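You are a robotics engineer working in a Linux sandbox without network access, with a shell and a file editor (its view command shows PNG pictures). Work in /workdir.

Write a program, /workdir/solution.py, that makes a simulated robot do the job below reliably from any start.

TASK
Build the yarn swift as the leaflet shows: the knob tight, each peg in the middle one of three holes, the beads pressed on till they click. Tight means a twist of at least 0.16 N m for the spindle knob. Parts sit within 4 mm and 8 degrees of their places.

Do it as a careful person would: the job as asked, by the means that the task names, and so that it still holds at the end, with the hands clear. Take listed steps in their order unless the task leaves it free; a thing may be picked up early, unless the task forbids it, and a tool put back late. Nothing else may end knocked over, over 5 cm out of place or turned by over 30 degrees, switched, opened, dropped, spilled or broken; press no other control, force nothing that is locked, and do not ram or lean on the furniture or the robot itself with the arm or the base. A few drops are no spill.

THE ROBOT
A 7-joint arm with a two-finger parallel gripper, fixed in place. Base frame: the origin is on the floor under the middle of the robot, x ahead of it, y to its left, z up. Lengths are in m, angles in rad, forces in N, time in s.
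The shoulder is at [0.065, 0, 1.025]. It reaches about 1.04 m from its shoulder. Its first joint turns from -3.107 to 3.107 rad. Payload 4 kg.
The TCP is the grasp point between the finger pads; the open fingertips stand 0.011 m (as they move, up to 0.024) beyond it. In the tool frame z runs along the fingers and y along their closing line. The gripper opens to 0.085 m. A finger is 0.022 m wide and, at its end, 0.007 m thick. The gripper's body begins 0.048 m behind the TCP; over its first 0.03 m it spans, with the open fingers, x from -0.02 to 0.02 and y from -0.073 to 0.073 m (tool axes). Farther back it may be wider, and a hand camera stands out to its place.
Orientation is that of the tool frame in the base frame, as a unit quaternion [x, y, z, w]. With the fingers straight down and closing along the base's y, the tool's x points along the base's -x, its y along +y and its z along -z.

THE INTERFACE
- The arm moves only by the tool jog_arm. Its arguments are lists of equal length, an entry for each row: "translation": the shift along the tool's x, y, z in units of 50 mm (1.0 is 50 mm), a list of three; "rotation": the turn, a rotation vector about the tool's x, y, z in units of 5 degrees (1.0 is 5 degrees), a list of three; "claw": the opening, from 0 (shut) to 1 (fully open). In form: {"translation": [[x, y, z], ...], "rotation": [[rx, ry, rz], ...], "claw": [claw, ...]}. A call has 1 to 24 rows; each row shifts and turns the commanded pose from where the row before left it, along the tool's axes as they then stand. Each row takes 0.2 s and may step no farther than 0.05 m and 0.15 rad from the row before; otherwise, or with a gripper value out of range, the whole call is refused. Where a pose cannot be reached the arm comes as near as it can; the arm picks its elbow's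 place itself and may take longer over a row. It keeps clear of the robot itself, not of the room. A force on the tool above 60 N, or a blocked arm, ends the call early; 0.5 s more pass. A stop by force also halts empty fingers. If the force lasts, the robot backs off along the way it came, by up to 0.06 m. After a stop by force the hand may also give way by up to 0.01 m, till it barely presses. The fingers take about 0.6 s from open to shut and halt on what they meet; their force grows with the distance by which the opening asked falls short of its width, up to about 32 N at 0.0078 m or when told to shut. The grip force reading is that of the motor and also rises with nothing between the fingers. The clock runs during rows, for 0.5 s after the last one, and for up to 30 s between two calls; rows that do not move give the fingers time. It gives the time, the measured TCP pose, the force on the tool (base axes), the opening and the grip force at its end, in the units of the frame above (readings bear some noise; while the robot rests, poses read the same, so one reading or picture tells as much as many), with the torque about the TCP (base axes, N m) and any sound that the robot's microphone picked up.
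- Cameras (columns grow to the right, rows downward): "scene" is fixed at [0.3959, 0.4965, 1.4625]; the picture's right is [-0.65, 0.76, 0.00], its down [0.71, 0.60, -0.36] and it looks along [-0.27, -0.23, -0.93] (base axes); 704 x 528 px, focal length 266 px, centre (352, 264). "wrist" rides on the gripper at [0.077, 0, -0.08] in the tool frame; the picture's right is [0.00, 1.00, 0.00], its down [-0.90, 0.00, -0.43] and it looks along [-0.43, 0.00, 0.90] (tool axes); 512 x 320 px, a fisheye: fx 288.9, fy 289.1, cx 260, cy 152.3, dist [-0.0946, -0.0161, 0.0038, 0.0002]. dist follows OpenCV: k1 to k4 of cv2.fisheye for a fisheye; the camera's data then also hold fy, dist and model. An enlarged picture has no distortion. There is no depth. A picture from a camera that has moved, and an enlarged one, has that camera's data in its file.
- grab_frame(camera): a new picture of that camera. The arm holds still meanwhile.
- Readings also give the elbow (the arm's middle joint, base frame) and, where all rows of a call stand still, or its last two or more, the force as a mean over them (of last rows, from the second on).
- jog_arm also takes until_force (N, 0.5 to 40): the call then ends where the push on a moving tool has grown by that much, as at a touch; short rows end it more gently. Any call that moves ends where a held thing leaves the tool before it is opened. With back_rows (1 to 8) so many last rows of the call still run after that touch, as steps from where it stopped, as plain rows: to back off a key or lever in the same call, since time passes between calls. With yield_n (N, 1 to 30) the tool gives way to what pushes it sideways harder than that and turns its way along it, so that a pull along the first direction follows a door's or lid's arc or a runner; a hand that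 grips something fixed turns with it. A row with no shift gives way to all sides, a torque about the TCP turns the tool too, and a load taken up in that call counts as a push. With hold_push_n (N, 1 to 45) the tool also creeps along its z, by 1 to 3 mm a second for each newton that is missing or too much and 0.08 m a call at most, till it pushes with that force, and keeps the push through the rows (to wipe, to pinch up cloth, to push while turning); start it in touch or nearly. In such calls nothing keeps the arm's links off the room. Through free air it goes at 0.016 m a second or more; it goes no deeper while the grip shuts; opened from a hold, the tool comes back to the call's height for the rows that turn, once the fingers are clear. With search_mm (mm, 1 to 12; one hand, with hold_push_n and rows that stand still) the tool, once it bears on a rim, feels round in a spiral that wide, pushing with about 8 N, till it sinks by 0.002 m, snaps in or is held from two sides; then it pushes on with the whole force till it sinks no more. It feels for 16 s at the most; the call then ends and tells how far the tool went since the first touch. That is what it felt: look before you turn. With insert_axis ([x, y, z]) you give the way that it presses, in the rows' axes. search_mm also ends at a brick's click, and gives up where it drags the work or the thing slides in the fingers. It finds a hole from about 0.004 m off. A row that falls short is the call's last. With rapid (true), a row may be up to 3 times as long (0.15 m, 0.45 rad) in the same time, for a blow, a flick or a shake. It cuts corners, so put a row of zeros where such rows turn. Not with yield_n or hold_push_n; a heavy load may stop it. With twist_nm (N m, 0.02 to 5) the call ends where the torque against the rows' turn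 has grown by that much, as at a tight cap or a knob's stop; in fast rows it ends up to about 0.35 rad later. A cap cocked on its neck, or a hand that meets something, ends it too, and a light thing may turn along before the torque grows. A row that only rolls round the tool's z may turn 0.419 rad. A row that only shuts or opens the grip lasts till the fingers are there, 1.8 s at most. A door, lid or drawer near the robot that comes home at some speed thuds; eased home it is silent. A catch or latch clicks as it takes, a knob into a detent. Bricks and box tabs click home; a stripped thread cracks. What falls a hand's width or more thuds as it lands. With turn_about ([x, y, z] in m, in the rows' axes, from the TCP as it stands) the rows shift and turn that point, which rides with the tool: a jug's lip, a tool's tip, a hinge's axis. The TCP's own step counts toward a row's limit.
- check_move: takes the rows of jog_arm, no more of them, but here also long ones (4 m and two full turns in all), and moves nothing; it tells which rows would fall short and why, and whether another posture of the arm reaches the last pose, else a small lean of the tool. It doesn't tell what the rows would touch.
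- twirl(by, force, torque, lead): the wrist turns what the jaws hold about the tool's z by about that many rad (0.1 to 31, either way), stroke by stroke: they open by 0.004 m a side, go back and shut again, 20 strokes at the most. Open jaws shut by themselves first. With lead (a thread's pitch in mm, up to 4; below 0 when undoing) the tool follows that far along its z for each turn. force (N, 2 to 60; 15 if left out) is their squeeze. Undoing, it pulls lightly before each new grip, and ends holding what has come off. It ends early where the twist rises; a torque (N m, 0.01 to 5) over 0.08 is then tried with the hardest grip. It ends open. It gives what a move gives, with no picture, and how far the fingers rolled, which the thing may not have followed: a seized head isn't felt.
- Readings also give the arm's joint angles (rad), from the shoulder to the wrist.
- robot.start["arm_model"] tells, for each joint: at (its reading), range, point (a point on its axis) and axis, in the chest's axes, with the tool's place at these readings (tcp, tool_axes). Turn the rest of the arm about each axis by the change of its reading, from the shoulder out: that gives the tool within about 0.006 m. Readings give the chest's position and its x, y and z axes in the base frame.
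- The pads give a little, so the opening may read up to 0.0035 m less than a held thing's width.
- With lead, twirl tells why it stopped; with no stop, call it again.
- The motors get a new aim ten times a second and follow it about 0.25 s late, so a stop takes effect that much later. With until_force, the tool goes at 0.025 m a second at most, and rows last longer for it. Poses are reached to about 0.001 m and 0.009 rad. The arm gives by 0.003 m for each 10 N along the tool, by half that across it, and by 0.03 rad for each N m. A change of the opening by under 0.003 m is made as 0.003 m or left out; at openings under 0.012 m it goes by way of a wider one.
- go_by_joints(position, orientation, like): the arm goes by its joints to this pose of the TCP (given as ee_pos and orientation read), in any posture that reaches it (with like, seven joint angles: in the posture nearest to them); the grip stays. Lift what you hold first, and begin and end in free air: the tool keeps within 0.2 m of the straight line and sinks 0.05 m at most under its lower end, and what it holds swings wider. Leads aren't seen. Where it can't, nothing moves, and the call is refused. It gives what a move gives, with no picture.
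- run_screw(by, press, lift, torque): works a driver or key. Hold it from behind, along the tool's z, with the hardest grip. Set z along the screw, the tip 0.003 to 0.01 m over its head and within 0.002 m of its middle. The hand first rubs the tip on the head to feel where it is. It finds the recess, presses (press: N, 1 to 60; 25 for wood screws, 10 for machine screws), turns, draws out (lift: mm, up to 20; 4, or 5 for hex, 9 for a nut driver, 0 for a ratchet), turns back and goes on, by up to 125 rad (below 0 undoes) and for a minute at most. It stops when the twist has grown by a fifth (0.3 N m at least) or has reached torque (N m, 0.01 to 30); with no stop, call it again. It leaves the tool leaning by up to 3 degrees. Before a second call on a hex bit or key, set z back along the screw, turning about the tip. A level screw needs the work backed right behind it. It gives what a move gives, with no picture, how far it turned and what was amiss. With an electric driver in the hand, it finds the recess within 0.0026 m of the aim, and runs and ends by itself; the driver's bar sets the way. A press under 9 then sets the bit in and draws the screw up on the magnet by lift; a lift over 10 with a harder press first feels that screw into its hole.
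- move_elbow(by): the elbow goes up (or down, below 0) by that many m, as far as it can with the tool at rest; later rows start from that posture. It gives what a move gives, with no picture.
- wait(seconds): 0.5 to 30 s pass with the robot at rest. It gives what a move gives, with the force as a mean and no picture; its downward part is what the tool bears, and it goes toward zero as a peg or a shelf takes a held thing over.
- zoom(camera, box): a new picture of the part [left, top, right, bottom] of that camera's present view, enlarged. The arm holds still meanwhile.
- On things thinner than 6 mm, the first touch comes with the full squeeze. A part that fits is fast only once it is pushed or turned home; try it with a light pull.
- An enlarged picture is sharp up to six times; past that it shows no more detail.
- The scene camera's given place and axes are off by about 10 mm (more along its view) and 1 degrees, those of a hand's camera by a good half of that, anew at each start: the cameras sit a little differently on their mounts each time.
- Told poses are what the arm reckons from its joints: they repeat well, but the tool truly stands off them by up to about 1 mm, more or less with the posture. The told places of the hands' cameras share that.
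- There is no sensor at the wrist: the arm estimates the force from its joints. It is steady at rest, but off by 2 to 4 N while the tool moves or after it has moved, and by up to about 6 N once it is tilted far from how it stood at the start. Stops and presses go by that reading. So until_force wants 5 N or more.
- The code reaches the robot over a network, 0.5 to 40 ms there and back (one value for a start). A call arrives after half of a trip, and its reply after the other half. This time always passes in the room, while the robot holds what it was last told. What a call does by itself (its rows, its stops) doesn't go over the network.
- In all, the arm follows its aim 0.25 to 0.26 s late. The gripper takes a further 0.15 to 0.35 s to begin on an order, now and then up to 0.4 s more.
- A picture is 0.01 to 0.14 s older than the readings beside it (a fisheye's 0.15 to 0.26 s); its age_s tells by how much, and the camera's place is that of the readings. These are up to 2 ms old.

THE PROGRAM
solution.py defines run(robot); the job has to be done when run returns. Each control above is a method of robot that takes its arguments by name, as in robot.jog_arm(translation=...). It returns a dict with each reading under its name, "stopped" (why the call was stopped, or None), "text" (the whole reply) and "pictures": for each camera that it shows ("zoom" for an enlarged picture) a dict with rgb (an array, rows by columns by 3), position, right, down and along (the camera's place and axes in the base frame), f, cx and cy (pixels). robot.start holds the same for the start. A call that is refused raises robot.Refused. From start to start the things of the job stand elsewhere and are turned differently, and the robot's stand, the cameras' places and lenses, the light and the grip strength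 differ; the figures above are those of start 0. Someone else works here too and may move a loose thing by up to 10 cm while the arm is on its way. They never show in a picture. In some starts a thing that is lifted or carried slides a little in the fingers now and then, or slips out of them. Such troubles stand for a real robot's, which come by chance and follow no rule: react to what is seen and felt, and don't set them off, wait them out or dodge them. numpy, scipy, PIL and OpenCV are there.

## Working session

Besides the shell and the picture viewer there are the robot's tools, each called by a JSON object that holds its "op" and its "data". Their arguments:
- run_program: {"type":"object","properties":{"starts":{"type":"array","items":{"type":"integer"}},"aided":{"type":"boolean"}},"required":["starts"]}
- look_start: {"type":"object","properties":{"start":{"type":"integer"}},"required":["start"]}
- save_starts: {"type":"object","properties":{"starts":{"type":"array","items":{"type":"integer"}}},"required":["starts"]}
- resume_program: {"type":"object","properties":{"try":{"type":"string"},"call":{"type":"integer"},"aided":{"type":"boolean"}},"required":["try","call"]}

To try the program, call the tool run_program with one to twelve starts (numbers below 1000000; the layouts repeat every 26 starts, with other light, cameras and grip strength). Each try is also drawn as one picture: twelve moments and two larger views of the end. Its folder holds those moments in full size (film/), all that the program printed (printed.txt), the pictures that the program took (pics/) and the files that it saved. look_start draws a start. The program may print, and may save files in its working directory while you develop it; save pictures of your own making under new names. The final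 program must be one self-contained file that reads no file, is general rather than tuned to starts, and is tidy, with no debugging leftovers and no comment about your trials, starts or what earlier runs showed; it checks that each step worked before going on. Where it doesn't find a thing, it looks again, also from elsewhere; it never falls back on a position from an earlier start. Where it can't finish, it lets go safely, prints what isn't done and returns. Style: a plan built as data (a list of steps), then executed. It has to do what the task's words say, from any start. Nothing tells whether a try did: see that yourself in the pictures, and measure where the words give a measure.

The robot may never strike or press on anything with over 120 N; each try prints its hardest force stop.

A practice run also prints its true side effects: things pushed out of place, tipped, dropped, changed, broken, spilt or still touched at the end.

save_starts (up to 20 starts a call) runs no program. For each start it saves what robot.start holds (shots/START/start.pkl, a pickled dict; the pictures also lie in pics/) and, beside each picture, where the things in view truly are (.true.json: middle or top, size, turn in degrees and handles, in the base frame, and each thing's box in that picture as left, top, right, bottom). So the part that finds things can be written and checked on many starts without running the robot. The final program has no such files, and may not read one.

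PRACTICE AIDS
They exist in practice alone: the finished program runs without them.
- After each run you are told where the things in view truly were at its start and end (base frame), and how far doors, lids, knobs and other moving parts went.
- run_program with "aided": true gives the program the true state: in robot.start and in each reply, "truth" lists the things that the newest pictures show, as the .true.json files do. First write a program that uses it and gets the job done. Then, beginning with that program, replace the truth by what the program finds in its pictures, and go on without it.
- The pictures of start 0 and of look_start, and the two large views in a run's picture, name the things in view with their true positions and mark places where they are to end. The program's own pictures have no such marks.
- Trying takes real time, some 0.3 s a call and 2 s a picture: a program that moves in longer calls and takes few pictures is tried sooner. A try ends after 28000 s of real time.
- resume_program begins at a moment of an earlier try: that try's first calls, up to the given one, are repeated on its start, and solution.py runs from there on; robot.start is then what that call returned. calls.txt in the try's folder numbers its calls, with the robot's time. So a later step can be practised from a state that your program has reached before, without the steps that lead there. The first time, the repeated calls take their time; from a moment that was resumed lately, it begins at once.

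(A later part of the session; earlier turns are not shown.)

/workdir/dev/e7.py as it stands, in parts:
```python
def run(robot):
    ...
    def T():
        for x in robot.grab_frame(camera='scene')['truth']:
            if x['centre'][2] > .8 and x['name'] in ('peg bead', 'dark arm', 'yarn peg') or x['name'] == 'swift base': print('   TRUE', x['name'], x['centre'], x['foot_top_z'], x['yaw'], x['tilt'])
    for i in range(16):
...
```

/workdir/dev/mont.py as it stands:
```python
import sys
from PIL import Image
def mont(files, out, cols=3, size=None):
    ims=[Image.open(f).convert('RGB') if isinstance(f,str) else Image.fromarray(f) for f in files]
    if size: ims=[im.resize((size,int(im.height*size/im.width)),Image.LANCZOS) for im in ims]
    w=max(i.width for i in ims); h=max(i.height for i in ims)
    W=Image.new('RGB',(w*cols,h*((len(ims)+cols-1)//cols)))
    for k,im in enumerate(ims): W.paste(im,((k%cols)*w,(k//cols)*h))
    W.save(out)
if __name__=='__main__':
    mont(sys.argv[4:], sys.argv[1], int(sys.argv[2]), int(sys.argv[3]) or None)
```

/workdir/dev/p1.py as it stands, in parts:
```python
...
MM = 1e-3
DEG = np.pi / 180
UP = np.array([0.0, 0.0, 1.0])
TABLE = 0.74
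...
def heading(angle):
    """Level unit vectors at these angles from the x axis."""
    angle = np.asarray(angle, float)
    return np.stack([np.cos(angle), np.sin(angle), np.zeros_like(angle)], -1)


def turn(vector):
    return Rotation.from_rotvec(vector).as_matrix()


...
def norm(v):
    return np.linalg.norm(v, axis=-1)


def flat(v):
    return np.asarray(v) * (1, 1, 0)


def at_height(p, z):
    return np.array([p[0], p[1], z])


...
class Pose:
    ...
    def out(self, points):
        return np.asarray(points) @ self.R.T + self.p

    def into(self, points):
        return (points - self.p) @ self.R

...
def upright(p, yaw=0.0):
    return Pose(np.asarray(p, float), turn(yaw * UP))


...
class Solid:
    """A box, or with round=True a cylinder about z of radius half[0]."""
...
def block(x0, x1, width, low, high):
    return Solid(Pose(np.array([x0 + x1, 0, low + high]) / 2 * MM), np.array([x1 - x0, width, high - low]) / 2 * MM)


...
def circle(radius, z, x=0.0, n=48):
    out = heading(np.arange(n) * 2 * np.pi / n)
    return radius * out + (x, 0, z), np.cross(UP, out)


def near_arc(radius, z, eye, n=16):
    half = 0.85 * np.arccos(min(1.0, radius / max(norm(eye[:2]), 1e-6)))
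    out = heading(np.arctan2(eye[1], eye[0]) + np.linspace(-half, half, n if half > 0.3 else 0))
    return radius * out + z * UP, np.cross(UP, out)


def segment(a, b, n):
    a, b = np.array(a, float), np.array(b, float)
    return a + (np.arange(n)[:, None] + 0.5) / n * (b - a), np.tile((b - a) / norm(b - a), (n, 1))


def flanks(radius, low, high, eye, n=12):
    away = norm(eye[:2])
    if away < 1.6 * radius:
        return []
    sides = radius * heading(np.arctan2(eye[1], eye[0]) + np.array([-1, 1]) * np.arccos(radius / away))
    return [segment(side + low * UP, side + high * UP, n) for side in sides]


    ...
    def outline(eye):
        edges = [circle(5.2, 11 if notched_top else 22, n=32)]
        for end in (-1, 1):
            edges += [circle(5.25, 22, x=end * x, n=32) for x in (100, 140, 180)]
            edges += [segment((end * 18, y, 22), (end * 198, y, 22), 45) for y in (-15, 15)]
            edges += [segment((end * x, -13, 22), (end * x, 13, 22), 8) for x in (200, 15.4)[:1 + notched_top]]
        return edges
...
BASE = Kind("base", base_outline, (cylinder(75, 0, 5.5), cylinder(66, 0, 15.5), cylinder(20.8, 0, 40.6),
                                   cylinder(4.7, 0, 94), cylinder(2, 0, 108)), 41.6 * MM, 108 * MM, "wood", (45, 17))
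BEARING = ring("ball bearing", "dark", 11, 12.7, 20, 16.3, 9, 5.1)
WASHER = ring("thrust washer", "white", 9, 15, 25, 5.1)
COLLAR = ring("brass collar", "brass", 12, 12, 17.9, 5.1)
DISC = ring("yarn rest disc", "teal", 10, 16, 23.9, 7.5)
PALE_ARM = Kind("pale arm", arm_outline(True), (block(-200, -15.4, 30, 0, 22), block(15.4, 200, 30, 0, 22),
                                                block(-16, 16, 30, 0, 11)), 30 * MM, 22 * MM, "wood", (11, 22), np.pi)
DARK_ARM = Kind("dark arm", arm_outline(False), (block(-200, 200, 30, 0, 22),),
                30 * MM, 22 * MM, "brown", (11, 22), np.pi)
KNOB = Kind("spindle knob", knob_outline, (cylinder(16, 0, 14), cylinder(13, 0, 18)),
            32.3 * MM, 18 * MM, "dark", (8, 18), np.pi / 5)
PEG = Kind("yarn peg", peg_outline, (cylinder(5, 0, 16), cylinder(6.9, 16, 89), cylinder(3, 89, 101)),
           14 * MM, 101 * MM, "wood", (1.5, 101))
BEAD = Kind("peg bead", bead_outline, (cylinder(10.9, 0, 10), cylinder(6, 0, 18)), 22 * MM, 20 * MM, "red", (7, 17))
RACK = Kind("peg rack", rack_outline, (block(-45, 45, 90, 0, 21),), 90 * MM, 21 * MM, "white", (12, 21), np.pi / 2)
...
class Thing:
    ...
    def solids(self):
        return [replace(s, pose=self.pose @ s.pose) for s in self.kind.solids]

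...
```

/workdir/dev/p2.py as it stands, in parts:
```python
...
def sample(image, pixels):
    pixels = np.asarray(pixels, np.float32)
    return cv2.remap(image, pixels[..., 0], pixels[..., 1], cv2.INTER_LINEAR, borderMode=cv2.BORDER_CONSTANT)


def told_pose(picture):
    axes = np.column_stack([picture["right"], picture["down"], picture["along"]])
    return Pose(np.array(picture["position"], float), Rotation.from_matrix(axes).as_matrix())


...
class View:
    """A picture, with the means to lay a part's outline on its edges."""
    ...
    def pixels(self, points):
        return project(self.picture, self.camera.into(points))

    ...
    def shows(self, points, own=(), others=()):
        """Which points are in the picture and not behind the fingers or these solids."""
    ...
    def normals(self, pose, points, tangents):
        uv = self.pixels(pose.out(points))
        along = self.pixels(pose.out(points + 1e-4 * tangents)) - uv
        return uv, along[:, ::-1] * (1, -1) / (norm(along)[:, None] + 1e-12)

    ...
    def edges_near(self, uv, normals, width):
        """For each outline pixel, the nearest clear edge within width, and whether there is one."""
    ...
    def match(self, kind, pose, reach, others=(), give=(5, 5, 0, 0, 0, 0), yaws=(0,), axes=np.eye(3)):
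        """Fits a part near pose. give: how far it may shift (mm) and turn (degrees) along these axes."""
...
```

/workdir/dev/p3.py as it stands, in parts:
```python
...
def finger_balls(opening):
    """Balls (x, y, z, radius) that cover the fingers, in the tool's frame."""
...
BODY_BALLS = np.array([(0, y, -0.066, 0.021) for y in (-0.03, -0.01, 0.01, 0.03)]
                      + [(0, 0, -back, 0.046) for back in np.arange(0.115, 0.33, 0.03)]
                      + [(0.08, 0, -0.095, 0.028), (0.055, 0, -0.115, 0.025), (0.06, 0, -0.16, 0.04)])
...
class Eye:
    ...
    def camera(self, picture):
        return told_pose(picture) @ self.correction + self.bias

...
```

View /workdir/tmp/m.png

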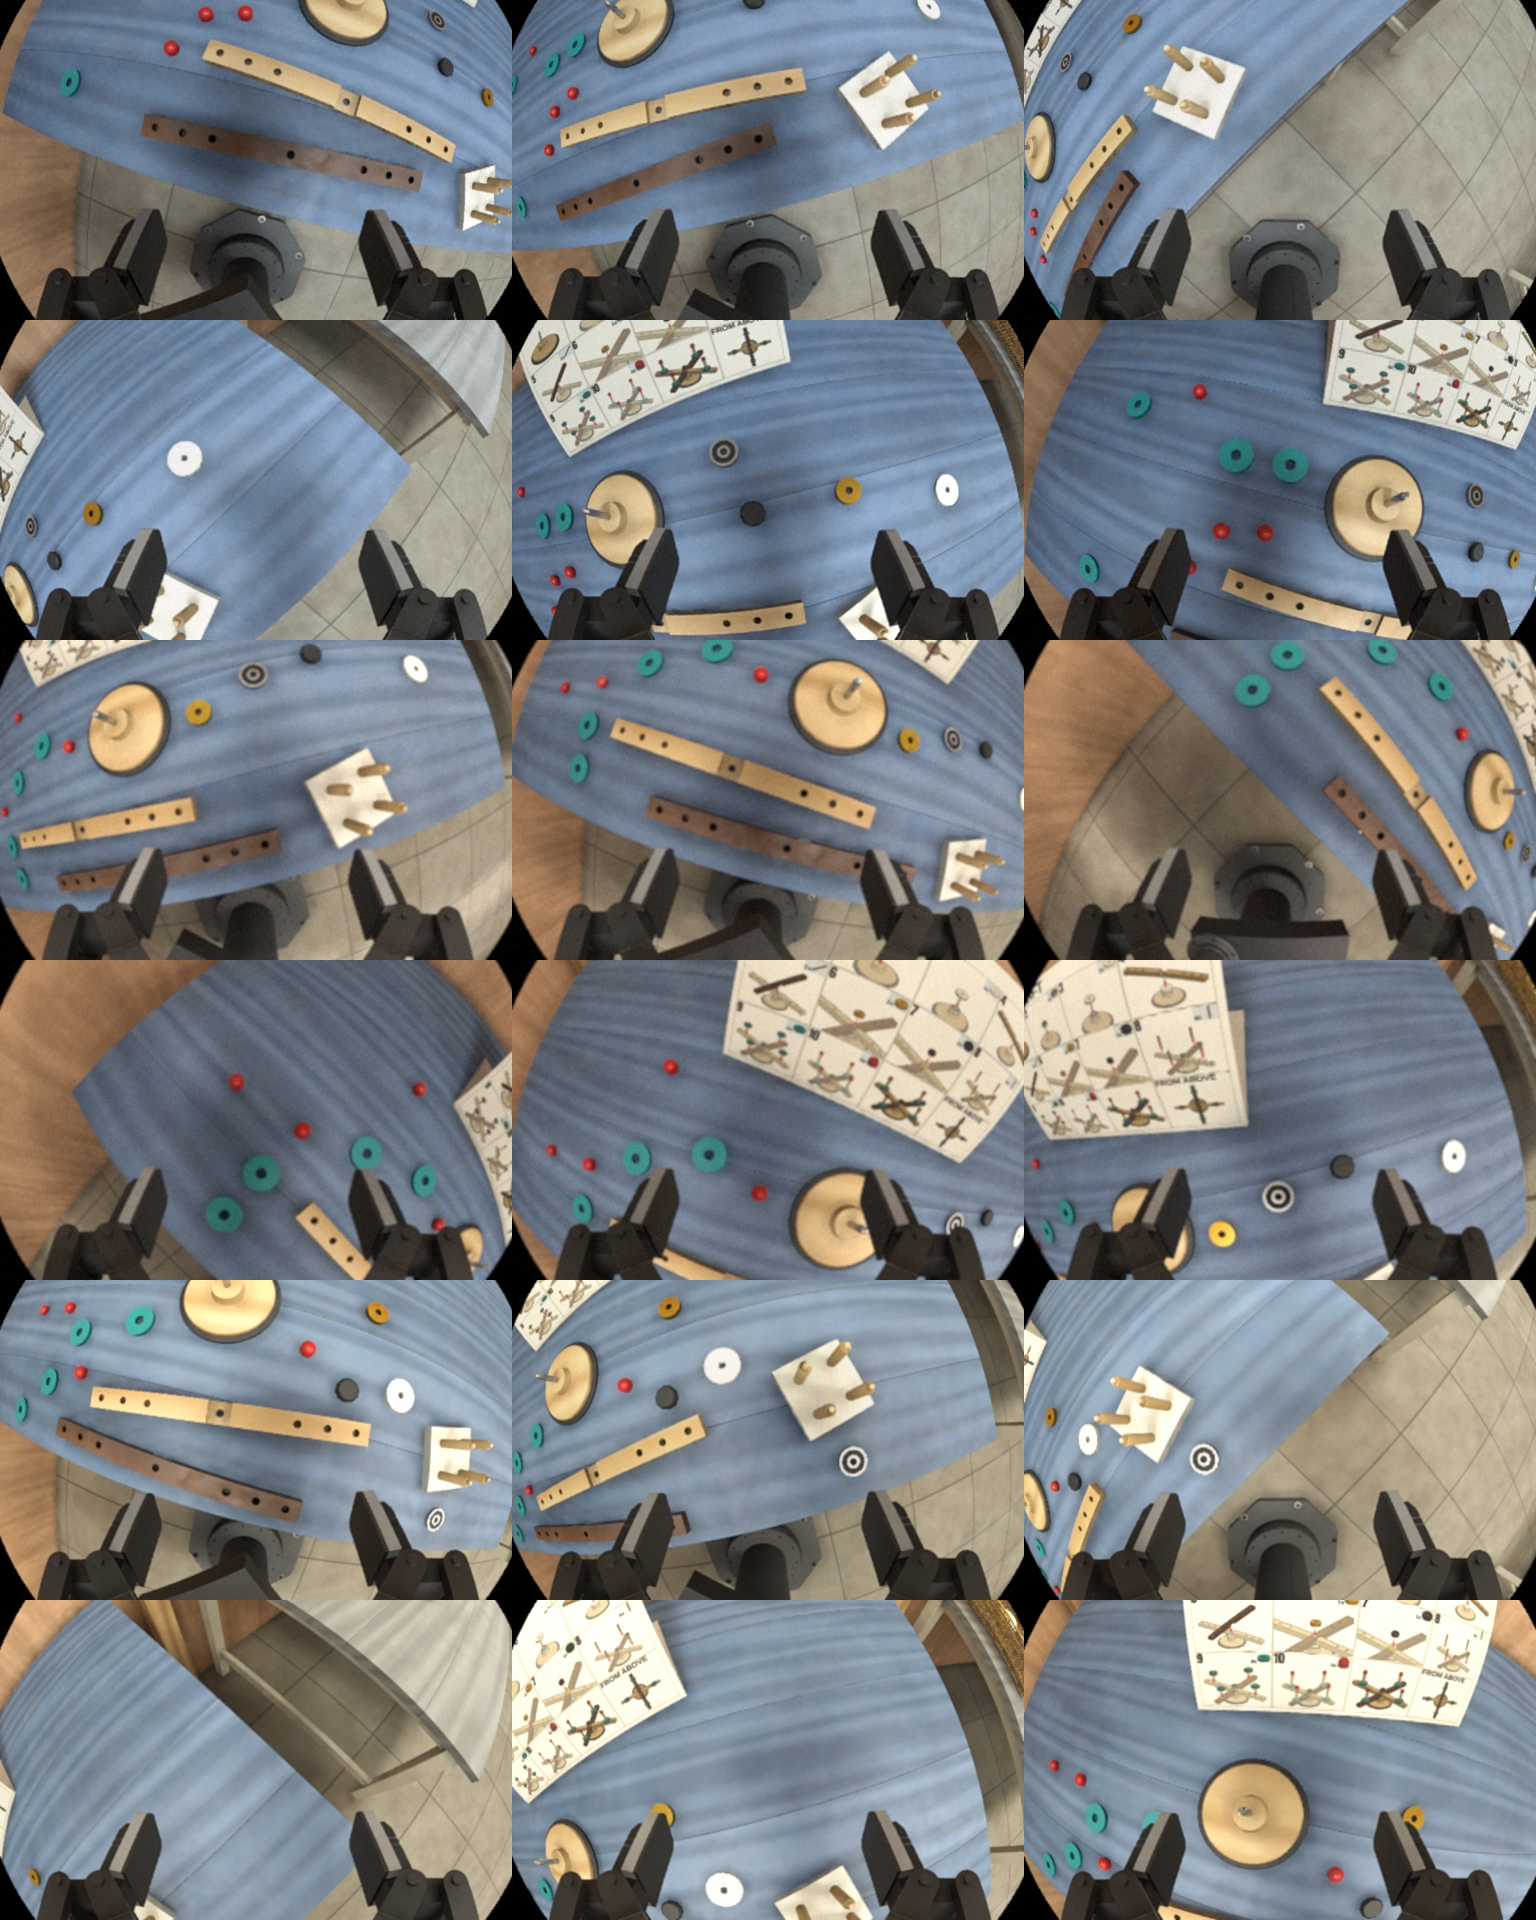

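```bash
cd /workdir && cat > dev/lib.py <<'EOF'
import sys, pickle, numpy as np
sys.path.insert(0, '/workdir/dev')
from mont import mont
def load(*parts):
    g = {'__name__': 'sol'}
    import types; m = types.ModuleType('sol'); sys.modules['sol'] = m
    exec(compile('\n'.join(open(f'/workdir/dev/{p}.py').read() for p in parts), 'sol', 'exec'), m.__dict__)
    return m
np.set_printoptions(precision=2, suppress=True, linewidth=170)
def survey(S, s):
    d = pickle.load(open(f'/workdir/data/s{s}.pkl', 'rb')); views = []; truth = []
    for v in d['views']:
        balls = np.vstack([S.finger_balls(v['width']), S.BODY_BALLS[:4]]); balls[:, :3] = S.Pose(v['p'], v['R']).out(balls[:, :3])
        views.append(S.View(v['pic'], S.told_pose(v['pic']), balls))
        for t in v['truth']:
            if not any(u['name'] == t['name'] and np.linalg.norm(np.subtract(u['centre'], t['centre'])) < .005 for u in truth): truth.append(t)
    return d, views, truth
EOF
cat > dev/t7.py <<'EOF'
from lib import *
S = load('p1','p2','p3'); from sol import *
K = {k.name: k for k in (BEARING, WASHER, COLLAR, DISC, PALE_ARM, DARK_ARM, KNOB, BEAD)}; K['swift base'] = BASE
stat = {}
for s in range(13):
    d, views, truth = survey(S, s)
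    print(s, len(truth), sum(t['name']=='peg bead' for t in truth), end=' | ')
    for v in views:
        for t in truth:
            if t['name'] not in K: continue
            k = K[t['name']]; p = at_height(t['centre'], TABLE)
            if norm(flat(p - v.camera.p)) > .3: continue
            ring = heading(np.arange(24)*np.pi/12)
            P = p + k.face[0]*MM*ring + k.face[1]*MM*UP
            if 'arm' in k.name: P = p + np.linspace(30,85,24)[:,None]*MM*heading(t['yaw']*DEG) + .022*UP
            Q = p + (k.solids[0].half[0] + .02) * ring if 'arm' not in k.name else P + .032*heading(t['yaw']*DEG+np.pi/2) - .022*UP
            if not v.shows(np.vstack([P,Q])).all(): continue
            c = np.median(sample(v.rgb, v.pixels(P)[None])[0], 0) + 1.; b = np.median(sample(v.rgb, v.pixels(Q)[None])[0], 0) + 1.
            f = lambda c: [np.log(c[0]/c[2]), np.log(c[1]/c[2]), np.log(c.mean()/b.mean()), c.mean()]
            stat.setdefault(k.name, []).append(f(c)); stat.setdefault('table', []).append(f(b))
print()
for n, a in stat.items():
    a = np.array(a); print('%-15s %3d' % (n, len(a)), *[np.percentile(a[:,i], [0,5,50,95,100]) for i in range(4)])
EOF
cd dev && python3 t7.py
```

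```text
0 16 1 | 1 16 1 | 2 16 1 | 3 16 1 | 4 16 1 | 5 16 1 | 6 16 1 | 7 16 1 | 8 16 1 | 9 16 1 | 10 16 1 | 11 16 1 | 12 16 1 | 
pale arm         35 [0.28 0.38 0.54 0.66 0.69] [0.26 0.28 0.37 0.42 0.43] [0.04 0.09 0.19 0.48 0.6 ] [125.17 141.63 178.5  221.32 235.33]
table           278 [-0.41 -0.36 -0.25 -0.2   0.52] [-0.23 -0.19 -0.13 -0.09  0.32] [0. 0. 0. 0. 0.] [ 85.67 102.81 139.83 189.53 202.5 ]
yarn rest disc   80 [-1.   -0.93 -0.75 -0.48 -0.3 ] [-0.1  -0.04  0.03  0.07  0.08] [-0.19 -0.14 -0.05  0.09  0.17] [ 85.17  91.09 119.25 151.93 189.5 ]
peg bead         29 [-0.17 -0.15  0.75  1.46  1.56] [-0.17 -0.14  0.01  0.15  0.16] [-0.45 -0.41 -0.21 -0.01  0.  ] [ 57.33  72.17 116.33 161.6  181.17]
ball bearing     23 [-0.23 -0.2   0.09  0.19  0.23] [-0.13 -0.12  0.06  0.11  0.14] [-0.94 -0.91 -0.27  0.04  0.08] [ 49.5   59.1  111.17 155.37 163.67]
thrust washer    25 [-0.01 -0.    0.01  0.1   0.21] [-0.   -0.    0.01  0.07  0.1 ] [0.24 0.25 0.47 0.63 0.68] [203.67 227.7  249.33 256.   256.  ]
brass collar     25 [0.06 0.53 1.23 1.59 1.7 ] [0.05 0.46 1.01 1.25 1.34] [-0.43 -0.39 -0.22  0.28  0.33] [ 97.    98.37 126.67 175.7  185.33]
dark arm         24 [0.03 0.2  0.35 0.45 0.52] [-0.02  0.08  0.15  0.21  0.22] [-0.43 -0.31 -0.19 -0.03  0.09] [ 81.5   93.08 107.58 129.45 138.17]
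spindle knob     27 [-0.24 -0.22  0.05  0.12  0.12] [-0.12 -0.12  0.04  0.07  0.08] [-0.86 -0.81 -0.57 -0.04  0.07] [ 45.33  62.42  90.83 131.95 136.5 ]
base             10 [0.33 0.34 0.52 0.57 0.57] [0.24 0.28 0.34 0.38 0.38] [0.2  0.21 0.26 0.36 0.37] [149.67 151.77 187.42 217.07 229.67]
```

```bash
cd /workdir/dev && cat > t8.py <<'EOF'
from lib import *
S = load('p1','p2','p3'); from sol import *
C = {7: ([(106,1117),(197,997),(257,1063),(210,1166)], (0,900)), 4: ([(83,687),(188,558),(253,622),(192,728)], (0,450)), 5: ([(826,571),(916,526),(935,597),(873,656)], (600,450))}
for s, (c, o) in C.items():
    pic = pickle.load(open(f'../shots/{s}/start.pkl','rb'))['pictures']['scene']; v = View(pic, told_pose(pic)); uv = (np.array(c) - o) * 704/600
    def f(x):
        P = upright([x[0], x[1], TABLE], x[2]); w, L, a = x[3:]
        return (v.pixels(P.out([[L*np.cos(a), w/2, L*np.sin(a)], [L*np.cos(a), -w/2, L*np.sin(a)], [0,-w/2,0], [0,w/2,0]])) - uv).ravel()
    r = least_squares(f, [.6,.6,.8,.4,.3,1.0]); print(s, r.x, r.x[[2,5]]/DEG, np.abs(r.fun).max())
# rack size
for s in (1,7,10,3):
    d, views, truth = survey(S, s); pegs = [t for t in truth if t['name']=='yarn peg']; c = at_height(np.mean([t['centre'] for t in pegs],0), TABLE)
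    v = min(views[:4], key=lambda v: norm(flat(v.camera.p - c)))
    for half in (40,42.5,45,47.5,50):
        def ro(eye):
            corners = half * np.array([[1, 1, 0], [-1, 1, 0], [-1, -1, 0], [1, -1, 0], [1, 1, 0]]) + 21 * UP
            return [segment(a, b, 20) for a, b in zip(corners, corners[1:])]
        k = replace(RACK, outline=ro, solids=(block(-half,half,2*half,0,21),))
        m = v.match(k, upright(c, pegs[0]['yaw']*DEG), .012, give=(5,5,0,0,0,3)); print(half, '%.2f' % m.quality, end=' | ')
    print()
EOF
python3 t8.py; cd ..; python3 dev/mont.py tmp/m.png 3 512 runs/008_start0/v001.jpg runs/008_start0/v002.jpg runs/009_start0/v001.jpg runs/009_start0/v002.jpg runs/009_start0/v005.jpg runs/009_start0/v007.jpg
```

```text
7 [0.52 0.57 0.61 0.43 0.3  1.  ] [35.14 57.53] 1.2177379228492669
4 [0.6  0.77 0.76 0.44 0.29 0.96] [43.32 55.16] 0.4667330475552234
5 [0.72 0.54 0.81 0.44 0.3  1.09] [46.16 62.62] 1.6772900177924583
40 0.44 | 42.5 0.55 | 45 0.53 | 47.5 0.53 | 50 0.90 | 
40 0.51 | 42.5 0.42 | 45 0.50 | 47.5 0.51 | 50 0.86 | 
40 0.51 | 42.5 0.51 | 45 0.50 | 47.5 0.51 | 50 0.91 | 
40 0.64 | 42.5 0.58 | 45 0.72 | 47.5 0.73 | 50 0.89 | 
```

View /workdir/tmp/m.png

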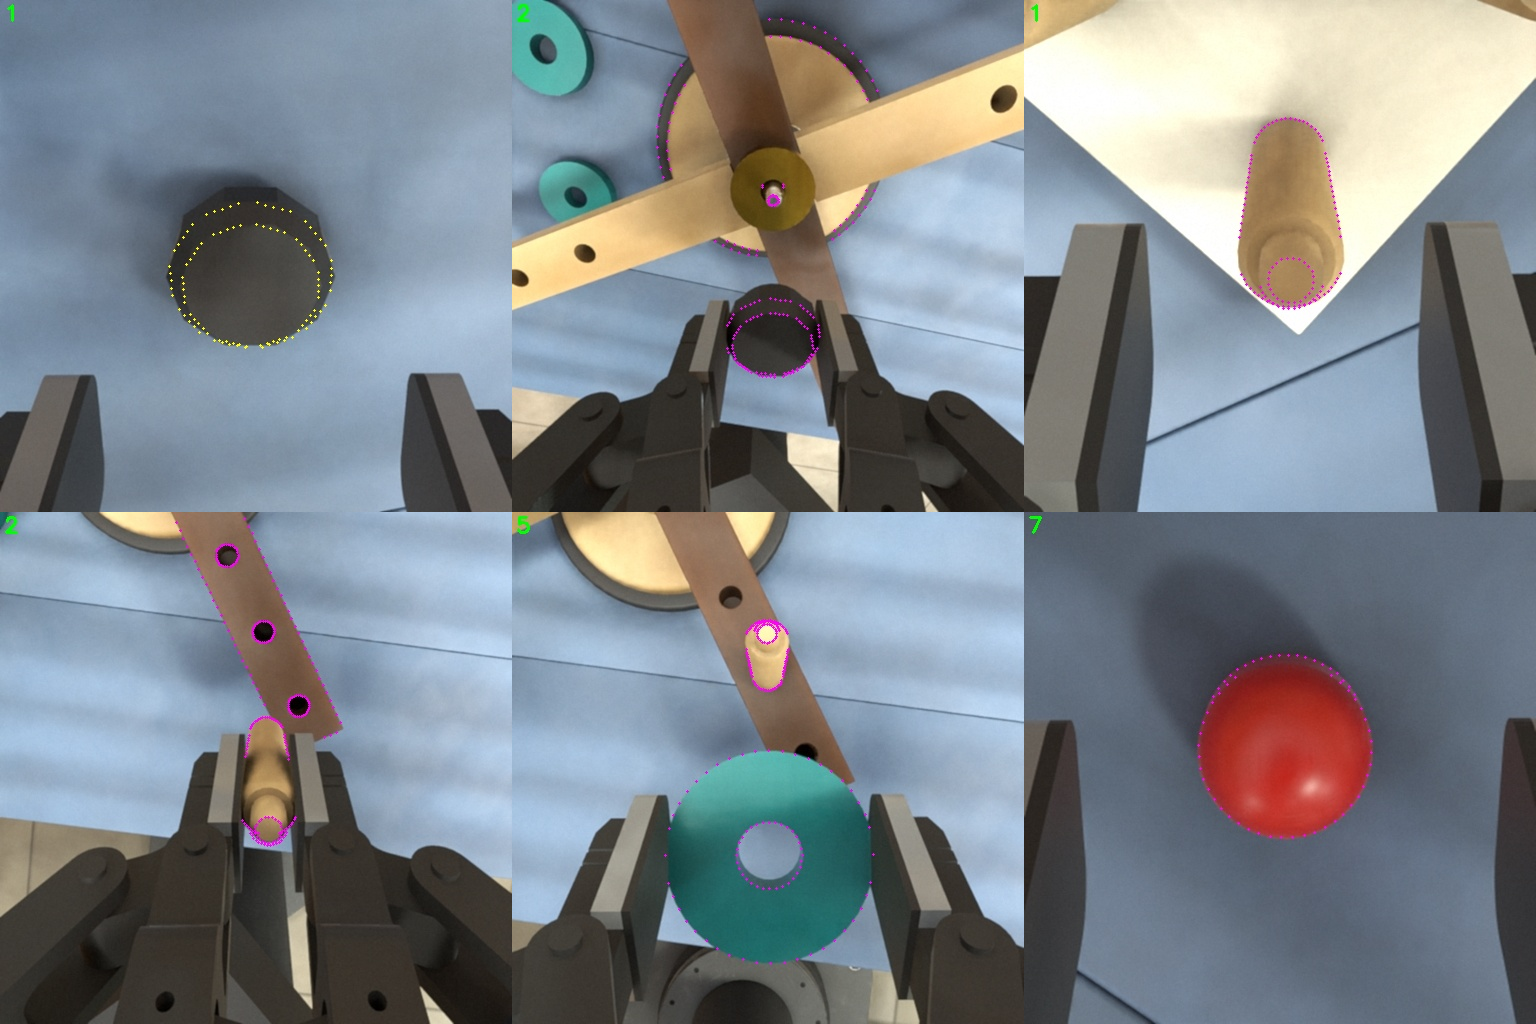

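```bash
cd /workdir && grep -n -i "twist\|rolled\|stopped" runs/008_start0/printed.txt | cut -c1-260 | head -12; cat dev/e2.py | head -30; python3 - <<'EOF'
import sys; sys.path.insert(0,'dev')
from mont import mont
import pickle, cv2, numpy as np
L=lambda f: cv2.imdecode(pickle.load(open(f,'rb'))['png'],1)
a=L('runs/009_start0/v001.pkl')[90:346,140:396]; b=L('runs/009_start0/v003.pkl'); c=L('runs/009_start0/v002.pkl')[180:360,170:350]
mont([cv2.resize(a,(512,512),interpolation=cv2.INTER_CUBIC), b, cv2.resize(c,(512,512),interpolation=cv2.INTER_CUBIC), 'runs/004_start0/pics/042_zoom.png'],'tmp/m.png',4,400)
EOF
```

```text
6:   t228.9 [361.4 498.9 128.2] F [-1.6 -2.   1.3] M [0.14, -0.28, 0.19] w32.8 stopped in row 12: the force on the tool changed by as much as was asked; the commanded pose now lies on the row's line, as far along as the tool got {'stopped in row 12': "the forc
8:   t294.0 [362.1 499.6 127.6] F [-0.2 -0.8 -0.4] M [0.11, -0.12, 0.1] w49.1  {'fingers rolled': 15.708, 'strokes': 6}
10:fingers rolled: 15.708
15:   t354.4 [362.2 499.6 126. ] F [ 0.5  1.  -0.9] M [-0.21, -0.08, 0.01] w50.3  {'fingers rolled': 12.566, 'strokes': 5}
17:fingers rolled: 12.566
22:   t409.1 [362.1 499.7 124.9] F [-0.5 -1.   1.1] M [0.17, -0.13, 0.12] w50.3 the twist at the wrist rose to the torque asked for {'fingers rolled': 8.762, 'strokes': 5}
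24:fingers rolled: 8.762
26:stopped: the twist at the wrist rose to the torque asked for
def run(robot):
    a = Arm(robot); S = robot.start
    c=np.array(truth(S,'thrust washer')[0]['centre']); az=bearing(c); L=np.radians(25)
    a.sweep([c[0],c[1],0.95], az, L); print(a.q)
    for i in range(3):
        a.take(robot.jog_arm(translation=[[0,0,0]]*3,rotation=[[0,0,0]]*3,claw=[1]*3)); a.show('still')
    a.take(robot.wait(seconds=3)); a.show('wait')
    R=attitude(az,L)
    g=a.goal
    for k in range(4):
        a.line(g[0]-[0,0,0.02*(k+1)],R,frm=a.goal,step=0.01,still=2)
    print('small steps')
    for d in ([.3,0,0],[.3,0,0],[.3,0,0],[-.3,0,0],[-.3,0,0],[-.3,0,0],[0,.3,0],[0,.3,0],[0,.3,0],[0,-.5,0],[0,-.5,0]):
        a.line(a.goal[0]+np.array(d)/1e3,R,frm=a.goal,still=2)
    print('from measured')
    g=a.goal[0]+[0.01,0.01,0]
    for k in range(4): a.line(g,R,still=2)
    a.verbose=False
    for rel,lean,h,dx,dy in ((0,25,.10,0,0),(0,25,.04,0,0),(0,25,.16,0,0),(70,25,.08,0,0),(-70,25,.08,0,0),(0,0,.08,0,0),(90,0,.08,0,0),(-90,0,.08,0,0),(150,0,.08,0,0),(0,45,.08,0,0),(0,25,.1,.05,0),(0,25,.1,-.05,0),(0,25,.1,0,.07),(0,25,.1,0,-.05)):
        y=az+np.radians(rel); e=np.array([np.cos(y),np.sin(y),0]); f=np.array([-e[1],e[0],0])
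        h+= 0.04
        a.sweep(c+[0,0,h]+dx*e+dy*f, y, np.radians(lean), still=3); a.show('cal')
        z=a.zoom(c,3,'cal')
    cam=S['pictures']['scene']['position']
    p=np.array([cam[0],cam[1],cam[2]-0.3])
    d=a.R.T@(p-a.p)/0.05
    print(robot.check_move(translation=[d.tolist()],rotation=[[0,0,0]],claw=[1]))
    a.save()
```

View /workdir/tmp/m.png

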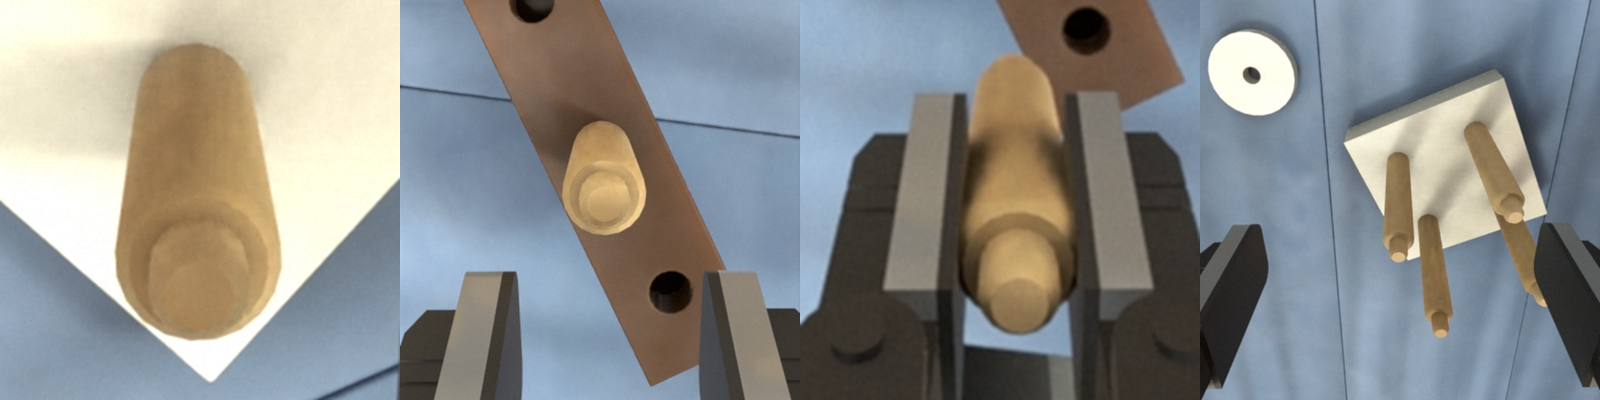

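```bash
cd /workdir/dev && cat >> lib.py <<'EOF'
def recorded(S, f):
    import cv2
    d = pickle.load(open(f, 'rb')); pic = dict(d['picture'], rgb=cv2.imdecode(d['png'], 1))
    v = S.View(pic, S.Pose(*d['camera']), d['fingers'])
    for c in d['calls']:
        c['pose'] = S.Pose(*c['pose']); c['out'] = S.Pose(*c['out']); c['others'] = [S.Solid(S.Pose(*p), h, r) for p, h, r in c['others']]
    return v, d['calls']
def overlay(S, v, kind, pose, others=(), k=1, im=None):
    import cv2
    im = cv2.resize(v.rgb, None, fx=k, fy=k, interpolation=cv2.INTER_CUBIC) if im is None else im
    P, _ = v.outline(kind, pose, others)
    for u in (v.pixels(pose.out(P)) if len(P) else []): cv2.circle(im, tuple(np.round((u + .5) * k - .5).astype(int).tolist()), 1, (255, 0, 255), -1)
    return im
EOF
cat > t9.py <<'EOF'
from lib import *
S = load('p1','p2','p3'); from sol import *
R9='../runs/009_start0/v%03d.pkl'; obs=[]
for n, z in ((1,5),(3,67),(5,67),(8,67)):
    v, calls = recorded(S, R9 % n); c = [c for c in calls if c['kind']=='yarn peg'][0]; obs.append((v, Pose(at_height(c['out'].p, TABLE+z*MM)), c['others']))
sh = pickle.load(open('../runs/004_start0/shots.pkl','rb'))
import json; from PIL import Image
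pic = json.load(open('../runs/004_start0/pics/042_zoom.json')); pic['rgb'] = np.array(Image.open('../runs/004_start0/pics/042_zoom.png').convert('RGB'))
m = np.array([-0.67,0.06,-3.53,7.09,-0.21,4.41]) / 1e3; v = View(pic, told_pose(pic) @ Pose(m[:3], turn(m[3:])) + np.array([.5,.7,.4])*MM)
for p in ((.571,.198),(.589,.245),(.618,.18),(.636,.227)):
    r = v.match(PEG, Pose(np.array([*p, .745])), .004); print(r.quality)
    if r.quality > .5: obs.append((v, r.pose, []))
def kind(x):
    def o(eye):
        far = -flat(eye)
        return [circle(x[0], 101, n=24), near_arc(x[1], x[2], far), near_arc(x[3], x[4], far, 24), near_arc(x[3], x[5], eye, 20), *flanks(x[3], 20, 86, eye, 16), *flanks(x[1], 93, 99, eye, 4)]
    return replace(PEG, outline=o)
def pts(x, eye):
    e = kind(x).outline(eye); return np.vstack([a[0] for a in e])*MM, np.vstack([a[1] for a in e])
x = np.array([2.8,4,99.5,6.95,89,16]); sh = np.zeros((len(obs),2))
for w in (4,3,2.5,2):
    E=[]
    for i,(v,p,o) in enumerate(obs):
        p = p + np.append(sh[i],0)*MM; eye = p.into(v.camera.p)/MM
        P,T = pts(x, eye); seen = v.shows(p.out(P), Thing(PEG,p).solids(), o); uv,n = v.normals(p,P,T); e,f = v.edges_near(uv,n,w); E.append((eye,e,n,f&seen))
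    def res(y):
        r=[]
        for i,(v,p,o) in enumerate(obs):
            eye,e,n,f = E[i]; P,_ = pts(y[:6], eye); r.append(((v.pixels((p+np.append(y[6+2*i:8+2*i],0)*MM).out(P))-e)*n).sum(1)[f])
        return np.concatenate(r)
    try: y = least_squares(res, np.append(x,sh.ravel()), loss='cauchy', f_scale=.7).x
    except Exception as ex: print(ex); break
    x, sh = y[:6], y[6:].reshape(-1,2); print(x, np.median(np.abs(res(y))))
for v,p,o in obs:
    r = v.match(kind(x), p, .003, o, give=(3,3,5,1,1,0)); print('%.2f' % r.quality, (r.pose.p-p.p)/MM)
v, calls = recorded(S, R9 % 2); c = calls[0]; r = v.match(kind(x), c['pose'], .004, give=c['give'], axes=c['axes']); print(r.quality, (r.pose.p - c['pose'].p)/MM)
EOF
python3 t9.py
```

```text
0.9090909090909091
0.8636363636363636
0.8545454545454545
0.36363636363636365
[ 2.72  3.99 99.46  6.99 89.54 16.46] 0.29919409701516997
[ 2.72  3.97 99.39  7.   89.64 16.45] 0.2975478904181929
[ 2.72  3.97 99.38  7.   89.65 16.45] 0.3102393427433637
[ 2.72  3.97 99.37  7.   89.67 16.46] 0.3091619539113011
0.89 [ 0.04  0.1  -0.71]
0.90 [-0.05 -0.15  1.59]
0.83 [0.17 0.22 0.72]
0.84 [0.05 0.05 1.74]
0.94 [ 0.31 -0.37 -1.47]
0.84 [ 0.23  0.08 -1.09]
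0.86 [ 1.3  -0.97 -2.65]
0.6886792452830188 [1.06 0.19 1.34]
```

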